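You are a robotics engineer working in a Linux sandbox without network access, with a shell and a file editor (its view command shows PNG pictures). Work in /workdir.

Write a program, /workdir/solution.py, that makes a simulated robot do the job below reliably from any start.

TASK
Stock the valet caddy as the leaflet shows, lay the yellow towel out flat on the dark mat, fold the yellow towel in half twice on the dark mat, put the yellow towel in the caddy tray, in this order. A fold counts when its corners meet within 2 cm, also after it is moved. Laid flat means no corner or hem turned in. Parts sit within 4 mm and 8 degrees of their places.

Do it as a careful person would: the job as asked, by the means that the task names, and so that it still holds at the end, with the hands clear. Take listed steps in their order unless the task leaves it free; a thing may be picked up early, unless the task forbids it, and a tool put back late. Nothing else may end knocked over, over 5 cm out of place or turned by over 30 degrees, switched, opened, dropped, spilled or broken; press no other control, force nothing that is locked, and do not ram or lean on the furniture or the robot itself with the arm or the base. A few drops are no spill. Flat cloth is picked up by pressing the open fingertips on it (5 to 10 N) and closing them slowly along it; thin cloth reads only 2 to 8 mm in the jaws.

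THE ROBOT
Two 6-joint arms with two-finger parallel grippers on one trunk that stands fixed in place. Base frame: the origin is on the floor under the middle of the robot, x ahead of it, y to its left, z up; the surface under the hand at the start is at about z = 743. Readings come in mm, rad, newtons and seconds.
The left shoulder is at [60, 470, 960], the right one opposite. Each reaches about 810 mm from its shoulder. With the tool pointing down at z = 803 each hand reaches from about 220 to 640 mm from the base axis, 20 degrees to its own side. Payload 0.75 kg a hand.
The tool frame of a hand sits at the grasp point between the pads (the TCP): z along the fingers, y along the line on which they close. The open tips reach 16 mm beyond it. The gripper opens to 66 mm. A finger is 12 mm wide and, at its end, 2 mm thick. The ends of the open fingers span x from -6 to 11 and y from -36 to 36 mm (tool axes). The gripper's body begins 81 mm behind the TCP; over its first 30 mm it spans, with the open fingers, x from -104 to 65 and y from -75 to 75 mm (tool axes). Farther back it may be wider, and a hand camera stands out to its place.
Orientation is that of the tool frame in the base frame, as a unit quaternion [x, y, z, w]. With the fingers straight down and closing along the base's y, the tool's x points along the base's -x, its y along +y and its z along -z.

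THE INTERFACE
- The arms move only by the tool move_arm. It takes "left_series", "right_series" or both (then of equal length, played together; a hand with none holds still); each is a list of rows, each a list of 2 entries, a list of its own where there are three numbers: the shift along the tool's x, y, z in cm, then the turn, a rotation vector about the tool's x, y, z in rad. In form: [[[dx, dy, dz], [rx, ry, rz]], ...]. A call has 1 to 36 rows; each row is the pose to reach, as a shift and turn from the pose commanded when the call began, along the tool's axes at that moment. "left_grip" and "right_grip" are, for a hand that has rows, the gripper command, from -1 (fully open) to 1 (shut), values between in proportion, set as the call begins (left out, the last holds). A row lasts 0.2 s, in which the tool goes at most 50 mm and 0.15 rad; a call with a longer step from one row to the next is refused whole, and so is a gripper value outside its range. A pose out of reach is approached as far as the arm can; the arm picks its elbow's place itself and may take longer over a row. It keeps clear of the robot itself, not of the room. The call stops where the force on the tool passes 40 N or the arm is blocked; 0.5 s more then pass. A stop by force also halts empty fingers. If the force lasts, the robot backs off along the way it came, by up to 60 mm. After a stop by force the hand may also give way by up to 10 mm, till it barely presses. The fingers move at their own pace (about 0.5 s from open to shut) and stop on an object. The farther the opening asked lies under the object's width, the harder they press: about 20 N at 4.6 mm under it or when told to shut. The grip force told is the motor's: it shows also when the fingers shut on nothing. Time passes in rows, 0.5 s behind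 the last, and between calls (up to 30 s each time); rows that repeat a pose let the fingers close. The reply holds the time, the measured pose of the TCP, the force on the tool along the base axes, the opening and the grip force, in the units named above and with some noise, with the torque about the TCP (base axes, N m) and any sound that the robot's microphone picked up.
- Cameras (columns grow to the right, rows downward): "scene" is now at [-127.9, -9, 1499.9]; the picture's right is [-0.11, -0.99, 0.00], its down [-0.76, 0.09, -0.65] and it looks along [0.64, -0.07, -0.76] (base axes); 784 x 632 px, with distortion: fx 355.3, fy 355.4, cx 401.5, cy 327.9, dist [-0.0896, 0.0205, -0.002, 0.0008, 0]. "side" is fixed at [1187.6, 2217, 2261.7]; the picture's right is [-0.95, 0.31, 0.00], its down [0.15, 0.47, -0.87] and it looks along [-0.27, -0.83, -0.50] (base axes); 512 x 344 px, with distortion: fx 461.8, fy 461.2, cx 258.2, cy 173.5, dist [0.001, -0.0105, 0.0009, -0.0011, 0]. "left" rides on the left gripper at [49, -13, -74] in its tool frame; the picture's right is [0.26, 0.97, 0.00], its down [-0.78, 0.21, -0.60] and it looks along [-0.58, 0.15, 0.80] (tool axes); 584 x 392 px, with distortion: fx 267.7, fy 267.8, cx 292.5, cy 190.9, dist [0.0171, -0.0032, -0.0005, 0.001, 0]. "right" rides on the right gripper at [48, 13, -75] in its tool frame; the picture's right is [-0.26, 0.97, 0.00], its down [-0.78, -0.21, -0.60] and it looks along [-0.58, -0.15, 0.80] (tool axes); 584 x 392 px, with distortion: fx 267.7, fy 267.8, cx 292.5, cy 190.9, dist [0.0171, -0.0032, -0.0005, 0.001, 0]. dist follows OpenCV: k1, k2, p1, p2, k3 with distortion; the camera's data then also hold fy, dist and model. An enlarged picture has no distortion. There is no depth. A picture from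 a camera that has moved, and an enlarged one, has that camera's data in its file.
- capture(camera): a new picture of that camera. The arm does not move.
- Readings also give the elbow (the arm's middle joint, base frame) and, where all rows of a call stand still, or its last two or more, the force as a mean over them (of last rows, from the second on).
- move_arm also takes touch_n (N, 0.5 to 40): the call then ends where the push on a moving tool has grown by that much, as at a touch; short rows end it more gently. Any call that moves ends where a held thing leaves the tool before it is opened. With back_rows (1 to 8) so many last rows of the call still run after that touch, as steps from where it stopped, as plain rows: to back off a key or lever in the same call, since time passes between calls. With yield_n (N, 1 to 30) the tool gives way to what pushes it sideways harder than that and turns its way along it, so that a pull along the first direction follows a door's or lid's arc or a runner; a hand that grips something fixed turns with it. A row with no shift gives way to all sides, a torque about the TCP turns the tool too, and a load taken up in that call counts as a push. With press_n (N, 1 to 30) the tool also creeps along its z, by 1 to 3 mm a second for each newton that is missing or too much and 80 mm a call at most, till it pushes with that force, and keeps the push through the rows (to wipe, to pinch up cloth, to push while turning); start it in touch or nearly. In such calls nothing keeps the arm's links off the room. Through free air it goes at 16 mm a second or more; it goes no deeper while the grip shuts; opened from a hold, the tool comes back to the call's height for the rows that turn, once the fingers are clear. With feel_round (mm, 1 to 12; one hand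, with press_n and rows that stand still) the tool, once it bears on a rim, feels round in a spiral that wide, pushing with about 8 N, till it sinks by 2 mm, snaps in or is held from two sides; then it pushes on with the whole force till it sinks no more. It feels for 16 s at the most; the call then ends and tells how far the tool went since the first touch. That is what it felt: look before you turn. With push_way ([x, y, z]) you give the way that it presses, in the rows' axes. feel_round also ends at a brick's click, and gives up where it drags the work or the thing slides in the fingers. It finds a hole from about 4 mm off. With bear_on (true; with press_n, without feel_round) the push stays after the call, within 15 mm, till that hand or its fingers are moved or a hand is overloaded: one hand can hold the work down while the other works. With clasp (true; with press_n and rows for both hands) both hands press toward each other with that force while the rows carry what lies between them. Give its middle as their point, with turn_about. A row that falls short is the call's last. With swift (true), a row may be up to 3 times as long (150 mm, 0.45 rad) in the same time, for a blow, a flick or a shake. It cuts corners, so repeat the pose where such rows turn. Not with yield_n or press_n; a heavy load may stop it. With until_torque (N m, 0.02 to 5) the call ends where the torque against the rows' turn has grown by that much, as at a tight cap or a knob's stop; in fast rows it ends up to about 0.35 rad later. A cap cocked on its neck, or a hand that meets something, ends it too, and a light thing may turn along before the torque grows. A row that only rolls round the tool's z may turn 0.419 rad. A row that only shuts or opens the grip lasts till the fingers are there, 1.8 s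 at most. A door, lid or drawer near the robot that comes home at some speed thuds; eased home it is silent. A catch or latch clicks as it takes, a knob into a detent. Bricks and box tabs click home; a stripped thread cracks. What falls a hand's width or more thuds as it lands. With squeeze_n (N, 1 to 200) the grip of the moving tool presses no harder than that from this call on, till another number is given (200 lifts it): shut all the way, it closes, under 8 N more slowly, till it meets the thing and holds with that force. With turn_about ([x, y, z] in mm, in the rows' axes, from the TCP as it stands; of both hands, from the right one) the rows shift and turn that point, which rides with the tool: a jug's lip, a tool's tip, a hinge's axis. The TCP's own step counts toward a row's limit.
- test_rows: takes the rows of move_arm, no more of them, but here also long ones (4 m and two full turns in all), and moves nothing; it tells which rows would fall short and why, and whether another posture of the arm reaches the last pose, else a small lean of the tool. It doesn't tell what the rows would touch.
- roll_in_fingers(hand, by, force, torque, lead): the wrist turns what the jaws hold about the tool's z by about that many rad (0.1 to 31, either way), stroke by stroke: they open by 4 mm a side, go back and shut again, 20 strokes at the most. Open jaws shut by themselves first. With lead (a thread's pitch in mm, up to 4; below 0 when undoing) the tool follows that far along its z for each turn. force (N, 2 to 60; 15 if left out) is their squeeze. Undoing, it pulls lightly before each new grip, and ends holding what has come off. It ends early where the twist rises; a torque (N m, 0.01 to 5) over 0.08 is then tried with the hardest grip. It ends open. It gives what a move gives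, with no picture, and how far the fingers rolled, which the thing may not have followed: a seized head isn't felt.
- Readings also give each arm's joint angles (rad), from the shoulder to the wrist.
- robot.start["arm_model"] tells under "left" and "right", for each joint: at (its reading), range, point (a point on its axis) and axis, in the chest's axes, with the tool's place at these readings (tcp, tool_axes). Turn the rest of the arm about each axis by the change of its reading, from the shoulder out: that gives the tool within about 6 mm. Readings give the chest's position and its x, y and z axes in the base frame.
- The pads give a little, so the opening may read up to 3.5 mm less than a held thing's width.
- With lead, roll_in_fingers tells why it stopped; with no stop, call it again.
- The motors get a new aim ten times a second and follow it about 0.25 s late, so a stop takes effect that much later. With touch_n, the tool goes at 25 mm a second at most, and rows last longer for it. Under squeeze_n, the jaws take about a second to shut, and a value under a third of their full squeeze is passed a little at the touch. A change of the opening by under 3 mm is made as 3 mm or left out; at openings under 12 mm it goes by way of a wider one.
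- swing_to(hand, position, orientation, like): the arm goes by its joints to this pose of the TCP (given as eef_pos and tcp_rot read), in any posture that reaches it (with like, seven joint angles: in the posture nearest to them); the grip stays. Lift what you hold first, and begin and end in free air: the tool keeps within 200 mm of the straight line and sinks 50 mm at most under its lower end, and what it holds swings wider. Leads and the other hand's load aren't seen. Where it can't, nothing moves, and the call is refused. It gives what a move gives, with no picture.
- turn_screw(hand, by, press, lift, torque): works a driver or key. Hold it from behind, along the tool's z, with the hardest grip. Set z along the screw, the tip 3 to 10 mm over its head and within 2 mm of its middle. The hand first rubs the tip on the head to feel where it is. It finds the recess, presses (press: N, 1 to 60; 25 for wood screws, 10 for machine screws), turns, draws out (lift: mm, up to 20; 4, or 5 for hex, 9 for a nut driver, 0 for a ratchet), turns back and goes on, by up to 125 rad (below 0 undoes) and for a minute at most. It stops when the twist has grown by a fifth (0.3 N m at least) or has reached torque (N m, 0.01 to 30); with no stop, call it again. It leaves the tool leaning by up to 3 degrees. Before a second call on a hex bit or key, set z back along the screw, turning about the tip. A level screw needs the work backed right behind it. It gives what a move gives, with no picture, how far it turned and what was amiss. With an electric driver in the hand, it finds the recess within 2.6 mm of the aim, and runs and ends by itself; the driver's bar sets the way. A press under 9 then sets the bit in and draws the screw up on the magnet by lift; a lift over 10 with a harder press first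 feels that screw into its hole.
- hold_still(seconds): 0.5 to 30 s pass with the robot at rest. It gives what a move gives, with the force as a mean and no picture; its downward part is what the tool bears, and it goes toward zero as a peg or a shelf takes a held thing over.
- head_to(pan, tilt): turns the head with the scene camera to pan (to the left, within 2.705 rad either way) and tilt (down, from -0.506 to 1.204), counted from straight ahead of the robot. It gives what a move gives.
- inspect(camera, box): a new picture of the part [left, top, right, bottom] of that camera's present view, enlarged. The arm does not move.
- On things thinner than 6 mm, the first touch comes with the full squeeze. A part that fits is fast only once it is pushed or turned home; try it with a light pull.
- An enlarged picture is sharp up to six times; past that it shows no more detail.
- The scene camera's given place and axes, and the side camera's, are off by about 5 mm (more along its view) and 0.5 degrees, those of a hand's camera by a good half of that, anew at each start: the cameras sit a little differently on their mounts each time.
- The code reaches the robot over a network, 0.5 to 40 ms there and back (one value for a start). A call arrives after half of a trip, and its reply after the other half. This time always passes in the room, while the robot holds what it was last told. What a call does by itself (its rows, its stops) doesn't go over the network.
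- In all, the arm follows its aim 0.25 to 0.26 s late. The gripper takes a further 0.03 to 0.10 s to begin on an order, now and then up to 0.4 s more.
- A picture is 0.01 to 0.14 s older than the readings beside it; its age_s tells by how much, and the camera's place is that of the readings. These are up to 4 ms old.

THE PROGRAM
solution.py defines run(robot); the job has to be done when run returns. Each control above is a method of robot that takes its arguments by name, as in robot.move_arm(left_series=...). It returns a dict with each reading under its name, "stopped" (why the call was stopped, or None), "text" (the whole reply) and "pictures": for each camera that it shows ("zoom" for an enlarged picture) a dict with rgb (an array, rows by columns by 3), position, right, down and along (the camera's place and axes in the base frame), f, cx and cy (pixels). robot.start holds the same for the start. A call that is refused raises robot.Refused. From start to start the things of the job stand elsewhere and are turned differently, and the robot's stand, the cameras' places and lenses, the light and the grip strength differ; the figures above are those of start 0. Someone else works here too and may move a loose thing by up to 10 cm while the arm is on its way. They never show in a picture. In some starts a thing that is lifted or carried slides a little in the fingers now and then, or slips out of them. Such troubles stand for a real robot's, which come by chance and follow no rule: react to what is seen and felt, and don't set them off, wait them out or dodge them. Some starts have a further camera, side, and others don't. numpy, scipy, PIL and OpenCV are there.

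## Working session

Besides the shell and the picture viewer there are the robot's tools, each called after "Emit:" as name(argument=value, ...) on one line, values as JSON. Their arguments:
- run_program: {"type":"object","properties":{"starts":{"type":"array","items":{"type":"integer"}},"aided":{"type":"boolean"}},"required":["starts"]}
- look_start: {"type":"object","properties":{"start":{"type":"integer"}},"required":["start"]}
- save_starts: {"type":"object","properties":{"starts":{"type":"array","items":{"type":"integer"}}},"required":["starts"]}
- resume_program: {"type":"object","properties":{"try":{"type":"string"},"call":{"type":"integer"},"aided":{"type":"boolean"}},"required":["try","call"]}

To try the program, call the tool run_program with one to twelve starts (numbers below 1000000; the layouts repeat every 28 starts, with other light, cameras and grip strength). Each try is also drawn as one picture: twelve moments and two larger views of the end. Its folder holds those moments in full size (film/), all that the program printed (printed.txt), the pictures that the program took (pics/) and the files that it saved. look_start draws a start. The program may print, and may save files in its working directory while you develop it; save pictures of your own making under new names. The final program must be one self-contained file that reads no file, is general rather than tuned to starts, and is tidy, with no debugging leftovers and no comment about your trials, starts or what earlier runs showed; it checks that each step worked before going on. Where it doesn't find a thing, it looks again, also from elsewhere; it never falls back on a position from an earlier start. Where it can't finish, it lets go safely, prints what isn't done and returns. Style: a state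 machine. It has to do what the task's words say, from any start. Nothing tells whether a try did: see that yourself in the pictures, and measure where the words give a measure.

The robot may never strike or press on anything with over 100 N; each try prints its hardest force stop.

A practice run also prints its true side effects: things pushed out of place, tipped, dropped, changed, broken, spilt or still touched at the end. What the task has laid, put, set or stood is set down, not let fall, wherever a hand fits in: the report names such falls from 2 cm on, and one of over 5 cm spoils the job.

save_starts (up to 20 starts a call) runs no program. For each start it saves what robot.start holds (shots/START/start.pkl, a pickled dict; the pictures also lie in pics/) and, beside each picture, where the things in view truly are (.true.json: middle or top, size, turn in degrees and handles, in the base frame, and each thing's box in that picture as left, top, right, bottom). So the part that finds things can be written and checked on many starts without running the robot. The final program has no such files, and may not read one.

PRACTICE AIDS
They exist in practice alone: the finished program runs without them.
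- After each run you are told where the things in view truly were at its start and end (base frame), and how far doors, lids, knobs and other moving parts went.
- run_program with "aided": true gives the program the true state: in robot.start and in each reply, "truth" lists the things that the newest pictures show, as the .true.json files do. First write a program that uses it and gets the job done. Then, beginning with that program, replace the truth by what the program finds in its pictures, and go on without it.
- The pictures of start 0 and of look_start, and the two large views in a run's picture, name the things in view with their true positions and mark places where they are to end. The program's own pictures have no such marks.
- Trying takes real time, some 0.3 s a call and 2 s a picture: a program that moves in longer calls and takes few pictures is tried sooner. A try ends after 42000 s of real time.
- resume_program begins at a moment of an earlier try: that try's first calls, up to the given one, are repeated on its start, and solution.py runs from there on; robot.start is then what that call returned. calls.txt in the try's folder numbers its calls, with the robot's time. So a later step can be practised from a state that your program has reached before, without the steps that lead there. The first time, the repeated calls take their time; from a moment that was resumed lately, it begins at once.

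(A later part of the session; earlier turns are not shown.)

```bash
cd /workdir; cat src/20_arm.py
```

```text
# ---------------------------------------------------------------- the arms

class Arm:
    """One arm's kinematics, with its calibrated joint offsets and its joints' friction."""

    JOINTS = [0, 1, 3, 4, 5, 6]
    LAG_RISING = np.array([3.0, 10.0, 8.0, 3.0, 2.0, 4.0]) / 1000
    LAG_FALLING = np.array([-3.0, -25.0, -6.0, -3.0, -9.0, -4.0]) / 1000
    LOWEST = np.array([-2.0, -1.2, 0.55, -1.5, 0.2, -2.9])
    HIGHEST = np.array([2.0, 1.05, 2.7, 1.5, 2.1, 2.9])

    def __init__(self, name, start):
        model, chest = start["arm_model"][name], np.array(start["chest position"])
        self.name = name
        self.side = 1.0 if name == "left" else -1.0
        self.home = np.array(model["at"])[self.JOINTS]
        self.home_axes = unit(np.array(model["axis"])[self.JOINTS])
        self.home_points = np.array(model["point"])[self.JOINTS] + chest
        self.home_tcp = np.array(model["tcp"]) + chest
        self.home_tool = Rotation.from_matrix(np.array(model["tool_axes"]).T).as_matrix()
        self.shoulder = self.home_points[1]
        self.offsets = np.zeros(6)      # true joint angles less the readings
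        self.mount = np.zeros(6)        # the camera's shift and turn on its mount
        self.lag = np.zeros(6)          # commanded joint angles less the readings
        self.gains = np.ones(3)         # the camera's white balance
        self.load = None                # the part that the fingers hold
        self.obstacles = []             # the parts that stand by while it handles the towel
        self.read(start)
        self.eye_point = self.eye(View(start["pictures"][name]))[0]

    def read(self, reply):
        rough = np.array(reply[self.name + "_joint angles"])[self.JOINTS]
        self.told_point = np.array(reply[self.name + "_eef_pos"])
        self.told_axes = Rotation.from_quat(reply[self.name + "_tcp_rot"]).as_matrix()
        self.joints = self.refine(self.told_point, self.told_axes, rough)[0]
        self.width = reply[self.name + "_width"]
        self.force = np.array(reply[self.name + "_contact_force"])

    def forward(self, joints):
        """The TCP, the tool's axes and the Jacobian at these joint angles."""
        turn, shift = np.eye(3), np.zeros(3)
        axes, points = [], []
        for axis, point, angle in zip(self.home_axes, self.home_points, joints - self.home):
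            axes.append(turn @ axis)
            points.append(turn @ point + shift)
            turn = turn @ turned(axis * angle)
            shift = points[-1] - turn @ point
        tcp = turn @ self.home_tcp + shift
        jacobian = np.hstack([np.cross(axes, tcp - np.array(points)), axes]).T
        return tcp, turn @ self.home_tool, jacobian

    def refine(self, point, axes, joints):
        for _ in range(20):
            tcp, tool, jacobian = self.forward(joints)
            error = np.r_[point - tcp, turn_of(axes @ tool.T)]
            if length(error[:3]) < 0.05 and length(error[3:]) < 2e-4:
                return joints, True
            step = np.linalg.lstsq(jacobian, error, rcond=None)[0]
            joints = joints + step * min(1.0, 0.5 / np.abs(step).max())
        return joints, False

    def azimuth(self, point):
        return bearing(point[:2] - self.shoulder[:2])

    def solve(self, place, slack=0.0):
        """The joint readings that truly put the tool at a place; None if it is out of reach."""
        axes = place.axes
        wrist = place.point - length(self.home_tcp - self.home_points[4]) * axes[:, 2]
        if length(wrist - self.shoulder) > length(np.diff(self.home_points[[1, 2, 4]], axis=0)).sum():
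            return None
        azimuth = self.azimuth(wrist)
        seed = np.array([-self.side * azimuth, 0.3, 1.3, 0.0, 1.2, self.side * (place.yaw - azimuth)])
        joints, found = self.refine(place.point, axes, seed)
        joints = joints - self.offsets
        within = np.all(joints > self.LOWEST - slack) and np.all(joints < self.HIGHEST + slack)
        return joints if found and within else None

    def reaches(self, *places):
        return all(self.solve(place) is not None for place in places)

    @property
    def place(self):
        """Where the tool truly is."""
        tcp, axes, _ = self.forward(self.joints + self.offsets)
        lean = unit(axes[:2, 2]) * math.acos(np.clip(-axes[2, 2], -1, 1))
        upright = turned([-lean[1], lean[0], 0.0]) @ axes
        near = self.side * (self.joints[5] + self.joints[3] - self.joints[0])
        return Place(tcp, near + wrap(bearing(-upright[:, 0]) - near), lean)

    def lag_after(self, lag, step):
        """The friction's lag once the joints have been asked to turn by a step."""
        share = np.clip(np.abs(step) / 0.003, 0, 1)
        falling = self.LAG_FALLING.copy()
        falling[1] *= length(self.told_point[:2] - self.shoulder[:2]) / 330
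        return lag + share * (np.where(step > 0, self.LAG_RISING, falling) - lag)

    def camera(self, joints, eye, offsets, mount):
        """The true origin and axes of the hand camera; eye is its told place on the tool."""
        tcp, axes, _ = self.forward(joints + offsets)
        return tcp + axes @ (eye[0] + mount[:3]), axes @ turned(mount[3:]) @ eye[1]

    def eye(self, view):
        return self.told_axes.T @ (view.origin - self.told_point), self.told_axes.T @ view.axes

    def finger_outlines(self):
        """For each finger, points in the tool's axes whose hull encloses it."""
        half = self.width / 2
        shape = np.array([[x, y, z] for z, xs, ys in FINGER_SECTIONS for x in xs for y in ys])
        return [(shape + [0, half, 0]) * [1, side, 1] for side in (1, -1)]

    def leaning(self, point, yaw=None, most=0.7, spare=12.0):
        """The most upright place, leaning away from the shoulder, that reaches a point."""
        way = unit(point[:2] - self.shoulder[:2])
        for angle in np.arange(0.0, most + 0.01, 0.05):
            place = Place(np.array(point, float), bearing(way) if yaw is None else yaw, way * angle)
            if self.reaches(place.shifted(at(way * spare, spare))):
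                return place
        raise Trouble(f"the {self.name} hand does not reach {np.round(point)}")

    def aimed(self, target, distance, yaw, lean):
        """The place from which the camera sees a target just beyond the open fingertips."""
        axes = Place(target, yaw, lean).axes
        return Place(target - axes @ (self.eye_point + distance * SIGHT_LINE), yaw, lean)

    def viewpoints(self, target, distance, lowest):
        """Places from which to look down on a target, the best first and each from another side."""
        azimuth, found = self.azimuth(target), []
        for roll in (0.0, 0.8, -0.8, 1.6, -1.6, 2.4, -2.4):
            for outward in np.arange(0.0, 0.9, 0.1):
                lean = outward * heading(azimuth) - 0.3 * heading(azimuth + roll)
                place = self.aimed(target, distance, azimuth + roll, lean)
                if place.point[2] > lowest and self.reaches(place, self.aimed(target, distance, azimuth + roll, 0.9 * lean)):
                    found.append((outward + 0.05 * abs(place.yaw - self.place.yaw), place))
                    break
        return [place for _, place in sorted(found, key=lambda pair: pair[0])]

    def within_reach(self, place):
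        """A place in free air, leaning further out or in if that is needed to reach it."""
        way = unit(place.point[:2] - self.shoulder[:2])
        for angle in sorted(0.05 * np.arange(-10, 29), key=lambda angle: abs(angle - 0.01)):
            leant = replace(place, lean=place.lean + way * angle)
            if self.reaches(leant, leant.shifted(at(way * 8, 0.0))):
                return leant
        raise Trouble(f"the {self.name} hand does not reach {np.round(place.point)}")


FELL_SHORT = "a hand fell short"
SIGHT_LINE = np.array([-0.32, 0.0, 0.947])      # in the tool's axes
# A finger's cross sections in the tool's axes: z, its extent in x, and in y beyond the pad.
FINGER_SECTIONS = [(17.0, (-5.0, 7.0), (0.0, 3.0)),
                   (-14.0, (-8.0, 15.0), (0.0, 14.0)),
                   (-36.0, (-11.0, 17.0), (0.0, 38.0)),
                   (-70.0, (-16.0, 15.0), (0.0, 36.0))]
# The gripper's body as boxes in the tool's axes: its rail, its motor, its stalk and the camera.
BODY = np.array([[[-25.0, -75.0, -111.0], [42.0, 75.0, -81.0]],
                 [[-28.0, -40.0, -170.0], [28.0, 40.0, -111.0]],
                 [[-104.0, -25.0, -150.0], [-28.0, 25.0, -95.0]],
                 [[35.0, -25.0, -90.0], [65.0, 25.0, -62.0]]])
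BODY_POINTS = np.array([point for box in BODY for point in itertools.product(*np.linspace(*box, 6).T)])


def hands_apart(first, second):
    """The gap between the bodies of two hands at their places."""
    points = np.vstack([a.local(b.world(BODY_POINTS)) for a, b in ((first, second), (second, first))])[:, None]
    return float(length(np.maximum(BODY[:, 0] - points, points - BODY[:, 1]).clip(0)).min())


class Rig:
    """The robot's controls in terms of true places."""

    def __init__(self, robot):
        self.robot, self.time = robot, robot.start["time"]
        self.left, self.right = self.arms = [Arm(name, robot.start) for name in ("left", "right")]

    def other(self, arm):
        return self.right if arm is self.left else self.left

    def _read(self, reply):
        self.time = reply["time"]
        for arm in self.arms:
            arm.read(reply)
        return reply

    def wait(self, seconds):
        self._read(self.robot.hold_still(seconds=seconds))

    @staticmethod
    def _steps(paths, speed):
        """The paths cut into rows, with the same number of rows for each arm."""
        steps = {arm: [] for arm in paths}
        starts = {arm: arm.place for arm in paths}
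        for goals in zip(*paths.values()):
            goals = dict(zip(paths, goals))
            count = max(max(length(goal.point - starts[arm].point),
                            330 * length(turn_of(goal.axes @ starts[arm].axes.T)),
                            330 * abs(goal.yaw - starts[arm].yaw))
                        for arm, goal in goals.items()) / (0.2 * speed)
            count = max(1, math.ceil(count))
            for arm, goal in goals.items():
                steps[arm] += [starts[arm].toward(goal, (i + 1) / count) for i in range(count)]
            starts = goals
        return steps

    def _keep_apart(self, ways):
        now = {arm: arm.place for arm in self.arms}
        least = min(5.0, hands_apart(*now.values()) - 2)
        for places in zip(*ways.values()):
            if hands_apart(*{**now, **dict(zip(ways, places))}.values()) < least:
                raise Trouble("the hands would meet")

    def move(self, paths, speed=200.0, opening=None, pause=0, **options):
        """Takes each arm through its places (mm a second); returns why it stopped, or None."""
        paths = {arm: path if isinstance(path, list) else [path] for arm, path in paths.items()}
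        plans, ways = {}, self._steps(paths, speed)
        self._keep_apart(ways)
        for arm, steps in ways.items():
            plans[arm] = [arm.solve(step, slack=0.1) for step in steps + steps[-1:] * pause]
            if any(joints is None for joints in plans[arm]):
                raise Trouble(f"a way is out of the {arm.name} hand's reach")
        first, count = 0, len(next(iter(plans.values())))
        while first < count:
            call = dict(options)
            lags = {}
            for arm, plan in plans.items():
                call[arm.name + "_series"], lags[arm] = self._rows(arm, plan[first:first + 36])
            stopped = self._call(call, plans, opening)
            for arm, lag in lags.items():
                arm.lag = lag * (0.0 if stopped else 1.0)
            brushed = re.search(r"row (\d+).*left the tool", stopped or "")
            if stopped and (not brushed or any(arm.load for arm in plans)):
                return stopped
            first += max(1, int(brushed[1]) - 1) if brushed else 36     # cloth that slides off is no hindrance
        short = any(length(arm.place.point - path[-1].point) > 25 for arm, path in paths.items())
        return FELL_SHORT if short else None

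    @staticmethod
    def _rows(arm, plan):
        """Rows that lead the joints by their friction's lag, and the lag at their end."""
        origin, axes, _ = arm.forward(arm.joints + arm.lag)
        rows, lag, last = [], arm.lag, arm.joints
        shift, turn = np.zeros(3), np.eye(3)
        for joints in plan:
            lag, last = arm.lag_after(lag, joints - last), joints
            tcp, tool, _ = arm.forward(joints + lag)
            step, swing = axes.T @ (tcp - origin) - shift, turn_of(turn.T @ axes.T @ tool)
            share = 1 / max(1.0, length(step) / 49, length(swing) / 0.147)
            shift, turn = shift + share * step, turn @ turned(share * swing)
            rows.append([(shift / 10).tolist(), turn_of(turn).tolist()])
        return rows, lag

    def _call(self, call, arms, opening):
        if opening is not None:
            for arm in arms:
                call[arm.name + "_grip"] = float(np.clip(1 - 2 * opening / FULL_OPENING, -1, 1))
        try:
            return self._read(self.robot.move_arm(**call))["stopped"]
        except self.robot.Refused as refusal:
            raise Trouble(f"a move was refused: {refusal}") from None

    def allows(self, arm, place):
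        """Whether the robot lets a hand go straight to a place, which may be near its own deck."""
        origin, axes, _ = arm.forward(arm.joints + arm.lag)
        joints = arm.solve(place, slack=0.1)
        if joints is None:
            return False
        tcp, tool, _ = arm.forward(joints)
        row = [(axes.T @ (tcp - origin) / 10).tolist(), turn_of(axes.T @ tool).tolist()]
        return "fall short" not in self.robot.test_rows(**{arm.name + "_series": [row]})["text"]

    def stay(self, arms, rows=1, opening=None, **options):
        """Rows that stand still, to work the fingers or to press."""
        call = {arm.name + "_series": [[[0, 0, 0], [0, 0, 0]]] * rows for arm in arms}
        return self._call({**call, **options}, arms, opening)

    def press(self, shifts, force, rows, opening=None, **options):
        """Presses hands down while each slides by its shift in all but the last two rows."""
        call, shares = {"press_n": force}, np.minimum(np.arange(1, rows + 1) / (rows - 2), 1.0)
        for arm, shift in shifts.items():
            step = at(shift, 0.0) @ arm.told_axes
            call[arm.name + "_series"] = [[(share * step / 10).tolist(), [0, 0, 0]] for share in shares]
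        call["push_way"] = unit(sum(-UP @ arm.told_axes for arm in shifts)).tolist()
        return self._call({**call, **options}, list(shifts), opening)

    def go(self, paths, **options):
        """A move that has to reach its end."""
        stopped = self.move(paths, **options)
        if stopped == FELL_SHORT:       # as after pressing, which leaves the command deep under the hand
            stopped = self.move({arm: path[-1] if isinstance(path, list) else path for arm, path in paths.items()}, **options)
        if stopped:
            raise Trouble(f"a move ended early: {stopped}")

    def settle(self, arm, goal, spot=np.zeros(3), within=1.0, tries=3):
        """Corrects sideways until a spot that rides with the tool stands where the goal has it."""
        for _ in range(tries):
            here = arm.place
            miss = (goal.world(spot) - here.world(spot))[:2]
            trace('  settle', miss, here.point[2] - goal.point[2], length(here.lean - goal.lean) * 1000)  # dev
            if length(miss) < within:
                return
            self.go({arm: here.shifted(at(0.8 * miss, -0.7))}, pause=3)

    def travel(self, arm, goal, height=TRAVEL_Z, **options):
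        """Goes up, over and down to a place."""
        here = arm.place
        path = [goal]
        if goal.point[2] < height - 5:
            path.insert(0, arm.within_reach(goal.at_height(height)))
        if here.point[2] < height - 15:
            path.insert(0, arm.within_reach(here.at_height(height)))
        self.go({arm: path}, **options)

    def step_clear(self, arm):
        """Takes a hand a step away from the other, in the best way that is free."""
        there = self.other(arm).place
        steps = [arm.place.shifted(at(90 * way, 25.0)) for way in heading(arm.side * np.linspace(0, math.pi, 7))]
        for step in sorted(steps, key=lambda step: -hands_apart(step, there)):
            with suppress(Trouble):
                if clearance(arm.within_reach(step), arm.width, arm.obstacles) > 5:
                    return self.go({arm: arm.within_reach(step)})

    def rest(self, arm):
        """Draws a hand back to its own side, out of the other's way."""
        goal = Place(at(arm.shoulder[:2] + [270.0, 0.0], TRAVEL_Z + 40), 0.0)
        if hands_apart(arm.place.at_height(self.other(arm).place.point[2]), self.other(arm).place) < 60:
            self.step_clear(arm)
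        if length(arm.place.point - goal.point) > 60:
            self.travel(arm, goal)

    def _true_view(self, arm, picture):
        view = View(picture)
        view.rgb = cv2.transform(view.rgb, np.diag(arm.gains))
        view.joints, view.eye = arm.joints, arm.eye(view)
        view.origin, view.axes = arm.camera(arm.joints, view.eye, arm.offsets, arm.mount)
        return view.behind([arm.place.world(outline) for outline in arm.finger_outlines()])

    def look(self, arm):
        return self._true_view(arm, self.robot.capture(camera=arm.name)["pictures"][arm.name])

    def enlarge(self, arm, view, points, margin=0.0):
        """An enlarged picture of the part of a present view that holds the points."""
        pixels = view.project(points).reshape(-1, 2)
        low = np.clip(pixels.min(0) - margin, 0, view.size - 12)
        high = np.clip(pixels.max(0) + margin, low + 10, view.size - 1)
        reply = self.robot.inspect(camera=arm.name, box=[int(v) for v in (*low, *high)])
        return self._true_view(arm, reply["pictures"]["zoom"])
```

```bash
cd /workdir; cat src/60_towel.py; cat dev/edit.py
```

```text
# ---------------------------------------------------------------- seeing the towel

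SIDE = 314.0
FRINGE = 3.0        # the towel's outline shows this far beyond its hems
WHOLE, HALF = SIDE + 2 * FRINGE, SIDE / 2 + 2 * FRINGE
CLOTH_Z = MAT_Z + 1.5
FAR_LEFT, NEAR_LEFT, NEAR_RIGHT, FAR_RIGHT = range(4)
NEAR_HEM, FAR_HEM = (NEAR_LEFT, NEAR_RIGHT), (FAR_LEFT, FAR_RIGHT)
LEFT_HEM, RIGHT_HEM = (FAR_LEFT, NEAR_LEFT), (NEAR_RIGHT, FAR_RIGHT)


@dataclass
class Corner:
    """A point of the towel's outline, the ways of its two edges, and how little it looks like
    a single square corner lying flat."""
    point: np.ndarray
    ways: np.ndarray
    flaw: float

    @property
    def inward(self):
        return unit(self.ways.sum(0))


def fit_line(points):
    """A point on the line through some points, and its way from the first to the last."""
    middle = points.mean(0)
    way = np.linalg.svd(points - middle, full_matrices=False)[2][0]
    return middle, way * np.sign(way @ (points[-1] - points[0]))


def crossing(first, second):
    (a, u), (b, v) = first, second
    return a + u * ((b - a) @ across(v)) / (u @ across(v) + 1e-9)


class Outline:
    """The towel from above, pieced together from views, on a grid of 1 mm around a point."""

    def __init__(self, views, around, reach=420):
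        self.views = views
        self.low = np.round(around[:2]) - reach
        grid = at(plan_grid(self.low, self.low + 2 * reach, 1.0), CLOTH_Z)
        total, weights = np.zeros(grid.shape[:2] + (2,)), np.zeros(grid.shape[:2])
        for view in views:
            rays = grid - view.origin
            steep = -unit(rays)[..., 2]
            weight = view.sees(grid) * (steep > 0.6) * (400 * steep / length(rays)) ** 6
            layers = np.dstack([likeness(view.rgb, "yellow"), view.rgb[..., 0] / towel_red(view)])
            total += weight[..., None] * view.sample(layers, grid)
            weights += weight
        yellow, self.shade = np.moveaxis(total / (weights[..., None] + 1e-9), -1, 0)
        self.seen = weights > 0
        labels, count = ndimage.label(grown(shrunk(blurred(yellow, 1.0) > 0.5, 2), 4))
        sizes = np.bincount(labels.ravel(), minlength=2)[1:]
        self.mask = ndimage.binary_fill_holes((labels == sizes.argmax() + 1) & (blurred(yellow, 1.0) > 0.5))
        self.area = float(self.mask.sum())
        self.border = np.zeros((0, 2))
        if self.area > 10 * reach:
            contours = cv2.findContours(self.mask.astype(np.uint8), cv2.RETR_EXTERNAL, cv2.CHAIN_APPROX_NONE)[0]
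            points = ndimage.gaussian_filter1d(max(contours, key=len)[:, 0, ::-1].astype(float), 1.5, axis=0, mode="wrap")
            run = np.r_[0, np.cumsum(length(np.diff(points, axis=0)))]
            self.border = self.low + np.stack([np.interp(np.arange(run[-1]), run, c) for c in points.T], -1)

    def value(self, image, points):
        return pick(image, (np.asarray(points)[..., :2] - self.low)[..., ::-1])

    @property
    def middle(self):
        return self.low + np.argwhere(self.mask).mean(0)

    def box(self):
        """The least rectangle around the outline: its frame, turned least, and its size."""
        middle, size, degrees = cv2.minAreaRect(self.border.astype(np.float32))
        quarters = round(degrees / 90)
        return Frame(np.array(middle), math.radians(degrees - 90 * quarters)), np.roll(size, quarters)

    def quad(self):
        """Where the lines of its four edges meet: far left, near left, near right, far right."""
        frame, size = self.box()
        local, lines = frame.local(self.border) / (size / 2), []
        for axis, sign in ((0, 1), (1, 1), (0, -1), (1, -1)):
            edge = (sign * local[:, axis] > 0.6) & (np.abs(local[:, 1 - axis]) < 0.6)
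            if edge.sum() < 20:
                raise Trouble("the towel has no four edges")
            lines.append(fit_line(self.border[edge][np.argsort(local[edge, 1 - axis])]))
        return np.array([crossing(lines[i], lines[(i + 1) % 4]) for i in range(4)])

    def sides(self):
        """The lengths of its left, near, right and far edge."""
        corners = self.quad()
        return length(np.roll(corners, -1, 0) - corners)

    def raggedness(self, numbers=(0, 1, 2, 3), within=math.inf):
        """How far the outline and the lines of its four edges part at the most, within some
        distance of some of its corners."""
        corners = self.quad()
        ideal = np.linspace(corners, np.roll(corners, 1, 0), 160).reshape(-1, 2)
        gaps = length(ideal[:, None] - self.border)
        near = length(np.vstack([ideal, self.border])[:, None] - corners[list(numbers)]).min(1) < within
        return float(np.r_[gaps.min(1), gaps.min(0)][near].max())

    def flaw(self, first, second):
        """How far the edge between two of its corners is from a whole, straight hem."""
        quad = self.quad()
        return self.raggedness((first, second), SIDE / 2) + abs(length(quad[second] - quad[first]) - WHOLE) / 2

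    def hem(self, first, second):
        """Two of its corners, measured each by itself, and the way from the edge between them inward."""
        quad = self.quad()
        along = unit(quad[second] - quad[first])
        inward = across(along) * np.sign((quad.mean(0) - quad[first]) @ across(along))
        corners = [self.corner_near(quad[first], [inward, along]), self.corner_near(quad[second], [inward, -along])]
        if any(corner is None for corner in corners):
            raise Trouble("a corner of the towel is not to be seen")
        return corners, inward

    def corner(self, number):
        """One of its four corners, and the ways out of it across the edge after and before it."""
        quad = self.quad()
        outward = unit(sum(unit(quad[number] - quad[number - step]) for step in (1, 3)))
        return quad[number], heading(bearing(outward) + np.array([0.25, -0.25]) * math.pi)

    def outermost(self, way):
        return self.border[(self.border @ way).argmax()]

    def ends(self, hem):
        """Spots on the very edge of the cloth near both ends of a hem, and the way out across it."""
        first, second = heading(self.box()[0].yaw + (0.25 + 0.5 * np.array(hem)) * math.pi)
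        outward, along = unit(first + second), unit(first - second)
        return np.array([self.outermost(outward + 0.7 * way) - 5 * outward - 11 * way for way in (along, -along)]), outward

    def slack(self, hem):
        """How much too short a hem is, and how hollow."""
        ends = self.ends(hem)[0]
        depths = [cv2.pointPolygonTest(self.border.astype(np.float32), tuple(point), True) for point in np.linspace(*ends, 20)]
        return np.array([SIDE - 22 - length(ends[1] - ends[0]), 5 - min(depths)]).clip(0)

    def measures(self, sides, under, over, ragged):
        """Whether it is four-sided, with its sides so little under and over some lengths."""
        try:
            excess = self.sides() - sides
        except Trouble:
            return False
        trace('measures', self.quad().mean(0), self.box()[0].yaw, excess, 'rag', self.raggedness(), 'area', self.area / SIDE ** 2)  # dev
        return excess.min() > -under and excess.max() < over and self.raggedness() < ragged

    def cut_off(self):
        """The points of the border beyond which nothing was seen."""
        return self.border[self.value(grown(~self.seen, 6), self.border) > 0.5]

    def edge_points(self):
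        """The points of the border at which the towel was seen to end."""
        return self.border[self.value(grown(~self.seen, 4), self.border) < 0.5]

    def corner_near(self, guess, ways):
        """The corner near a guess from which two edges run along these ways; None if it is not seen."""
        ways = np.array(ways)
        local = (self.edge_points() - guess) @ ways.T
        local = local[length(local) < 100]
        if len(local) < 30:
            return None
        offsets = local - local[local.sum(1).argmin()]
        edges = [(along > 8) & (along < 45) & (out < along) for out, along in (offsets.T, offsets.T[::-1])]
        if min(edge.sum() for edge in edges) < 6:
            return None
        return guess + [np.median(local[edge, axis]) for axis, edge in enumerate(edges)] @ ways

    def corners(self):
        """The outline's points, the most like a flat corner first."""
        border = self.border
        before, after = (unit(np.roll(border, k, 0) - border) for k in (22, -22))
        sharp = (before * after).sum(1) - 2 * (self.value(self.mask, border + 8 * unit(before + after)) < 0.5)
        peaks = np.nonzero((sharp == ndimage.maximum_filter1d(sharp, 41, mode="wrap")) & (sharp > -0.7))[0]
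        creases = length(np.dstack(np.gradient(blurred(self.shade, 1.5)))) * shrunk(self.mask, 6)
        found = []
        for peak in peaks:
            lines = [fit_line(border[(peak + sign * np.arange(5, 40)) % len(border)]) for sign in (1, -1)]
            ways = np.array([way for _, way in lines])
            point = crossing(*lines)
            blunt = length(point - border[peak])
            if blunt > 25:
                point = border[peak]
            sector = point + np.linspace(0, 45, 23)[:, None, None] * unit(np.linspace(*ways, 15))
            crease = np.percentile(self.value(creases, sector), 95)
            unseen = self.value(grown(~self.seen, 6), sector).max()
            parts = [abs(ways[0] @ ways[1]) / 0.25, max(blunt - 2.5, 0) / 3, crease / 0.012, 9 * unseen]
            found.append(Corner(point, ways, float(length(parts))))
            found[-1].parts = parts  # dev
        return sorted(found, key=lambda corner: corner.flaw)

    def seam(self):
        """How dark the darkest line across its middle is, such as a layer makes that lies turned back."""
        shade = blurred(self.shade, 1.0)
        lines = 1 - shade / ndimage.grey_closing(shade, 21).clip(0.1)
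        return float(np.percentile(self.value(lines, plan_grid(self.middle - 35, self.middle + 35, 1.0)), 96))

    def is_flat(self, ease=0.0):
        """Whether the whole towel shows, with no corner or hem turned in; ripples may take up an ease."""
        return self.measures(WHOLE, 18 + ease, 10, 12.5 + ease / 2) and self.area > SIDE * (SIDE + 2 - ease)


def towel_red(view):
    """The red of the towel where it is well lit."""
    reds = view.rgb[..., 0][likeness(view.rgb, "yellow") > 0.5]
    return float(np.percentile(reds, 70)) if len(reds) > 50 else 200.0


def glance(rig, arm, target):
    """The towel's outline near a point, as one hand sees it from two sides."""
    views = []
    places = arm.viewpoints(at(target, CLOTH_Z), 330, HOVER_Z + 20)
    for place in [place for place in places if hands_apart(place, rig.other(arm).place) > 40][:2]:
        rig.travel(arm, place, height=HOVER_Z + 40, opening=FULL_OPENING, pause=2)
        views.append(rig.look(arm))
    keep('scan', views, around=target)  # dev
    outline = Outline(views, target)
    if len(outline.border) == 0:
        raise Trouble("the towel is not where it was laid")
    return outline


def scan(rig, arms, around, distance=430.0):
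    """Looks down on the towel near a point till its whole outline has been seen."""
    views, target, used = [], np.array(around[:2], float), Counter()
    for _ in range(6):
        arm = min(arms, key=lambda arm: length(target - arm.shoulder[:2]))
        places = arm.viewpoints(at(target, CLOTH_Z), distance, HOVER_Z + 40)
        if not places:
            break
        if rig.other(arm) in arms:
            rig.rest(rig.other(arm))
        key = tuple(np.round(target / 80))
        rig.travel(arm, places[used[key] % len(places)], height=HOVER_Z + 40, opening=FULL_OPENING, pause=2)
        used[key] += 1
        views.append(rig.look(arm))
        outline = Outline(views, around)
        gaps = outline.cut_off()
        if len(gaps) == 0:
            keep('scan', views, around=around)  # dev
            return outline
        farthest = gaps[length(gaps - outline.middle).argmax()]
        target = gaps[length(gaps - farthest) < 120].mean(0)
    keep('scan', views, around=around)  # dev
    raise Trouble("the towel is not to be seen whole")


def sub(path,*pairs):
    s=open(path).read()
    for a,b in pairs:
        assert s.count(a)==1,(path,a,s.count(a))
        s=s.replace(a,b)
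    open(path,'w').write(s)
def between(path,first,last,text):
    s=open(path).read(); a=s.index(first); b=s.index(last,a) if last else len(s)
    open(path,'w').write(s[:a]+text+s[b:])
def cut(path,a,b,new=''):
    s=open(path).read(); i=s.index(a); j=s.index(b,i); open(path,'w').write(s[:i]+new+s[j:])
C='/workdir/src/70_cloth.py'; J='/workdir/src/90_towel_job.py'; T='/workdir/src/60_towel.py'; S='/workdir/src/80_stock.py'; A='/workdir/src/20_arm.py'
```

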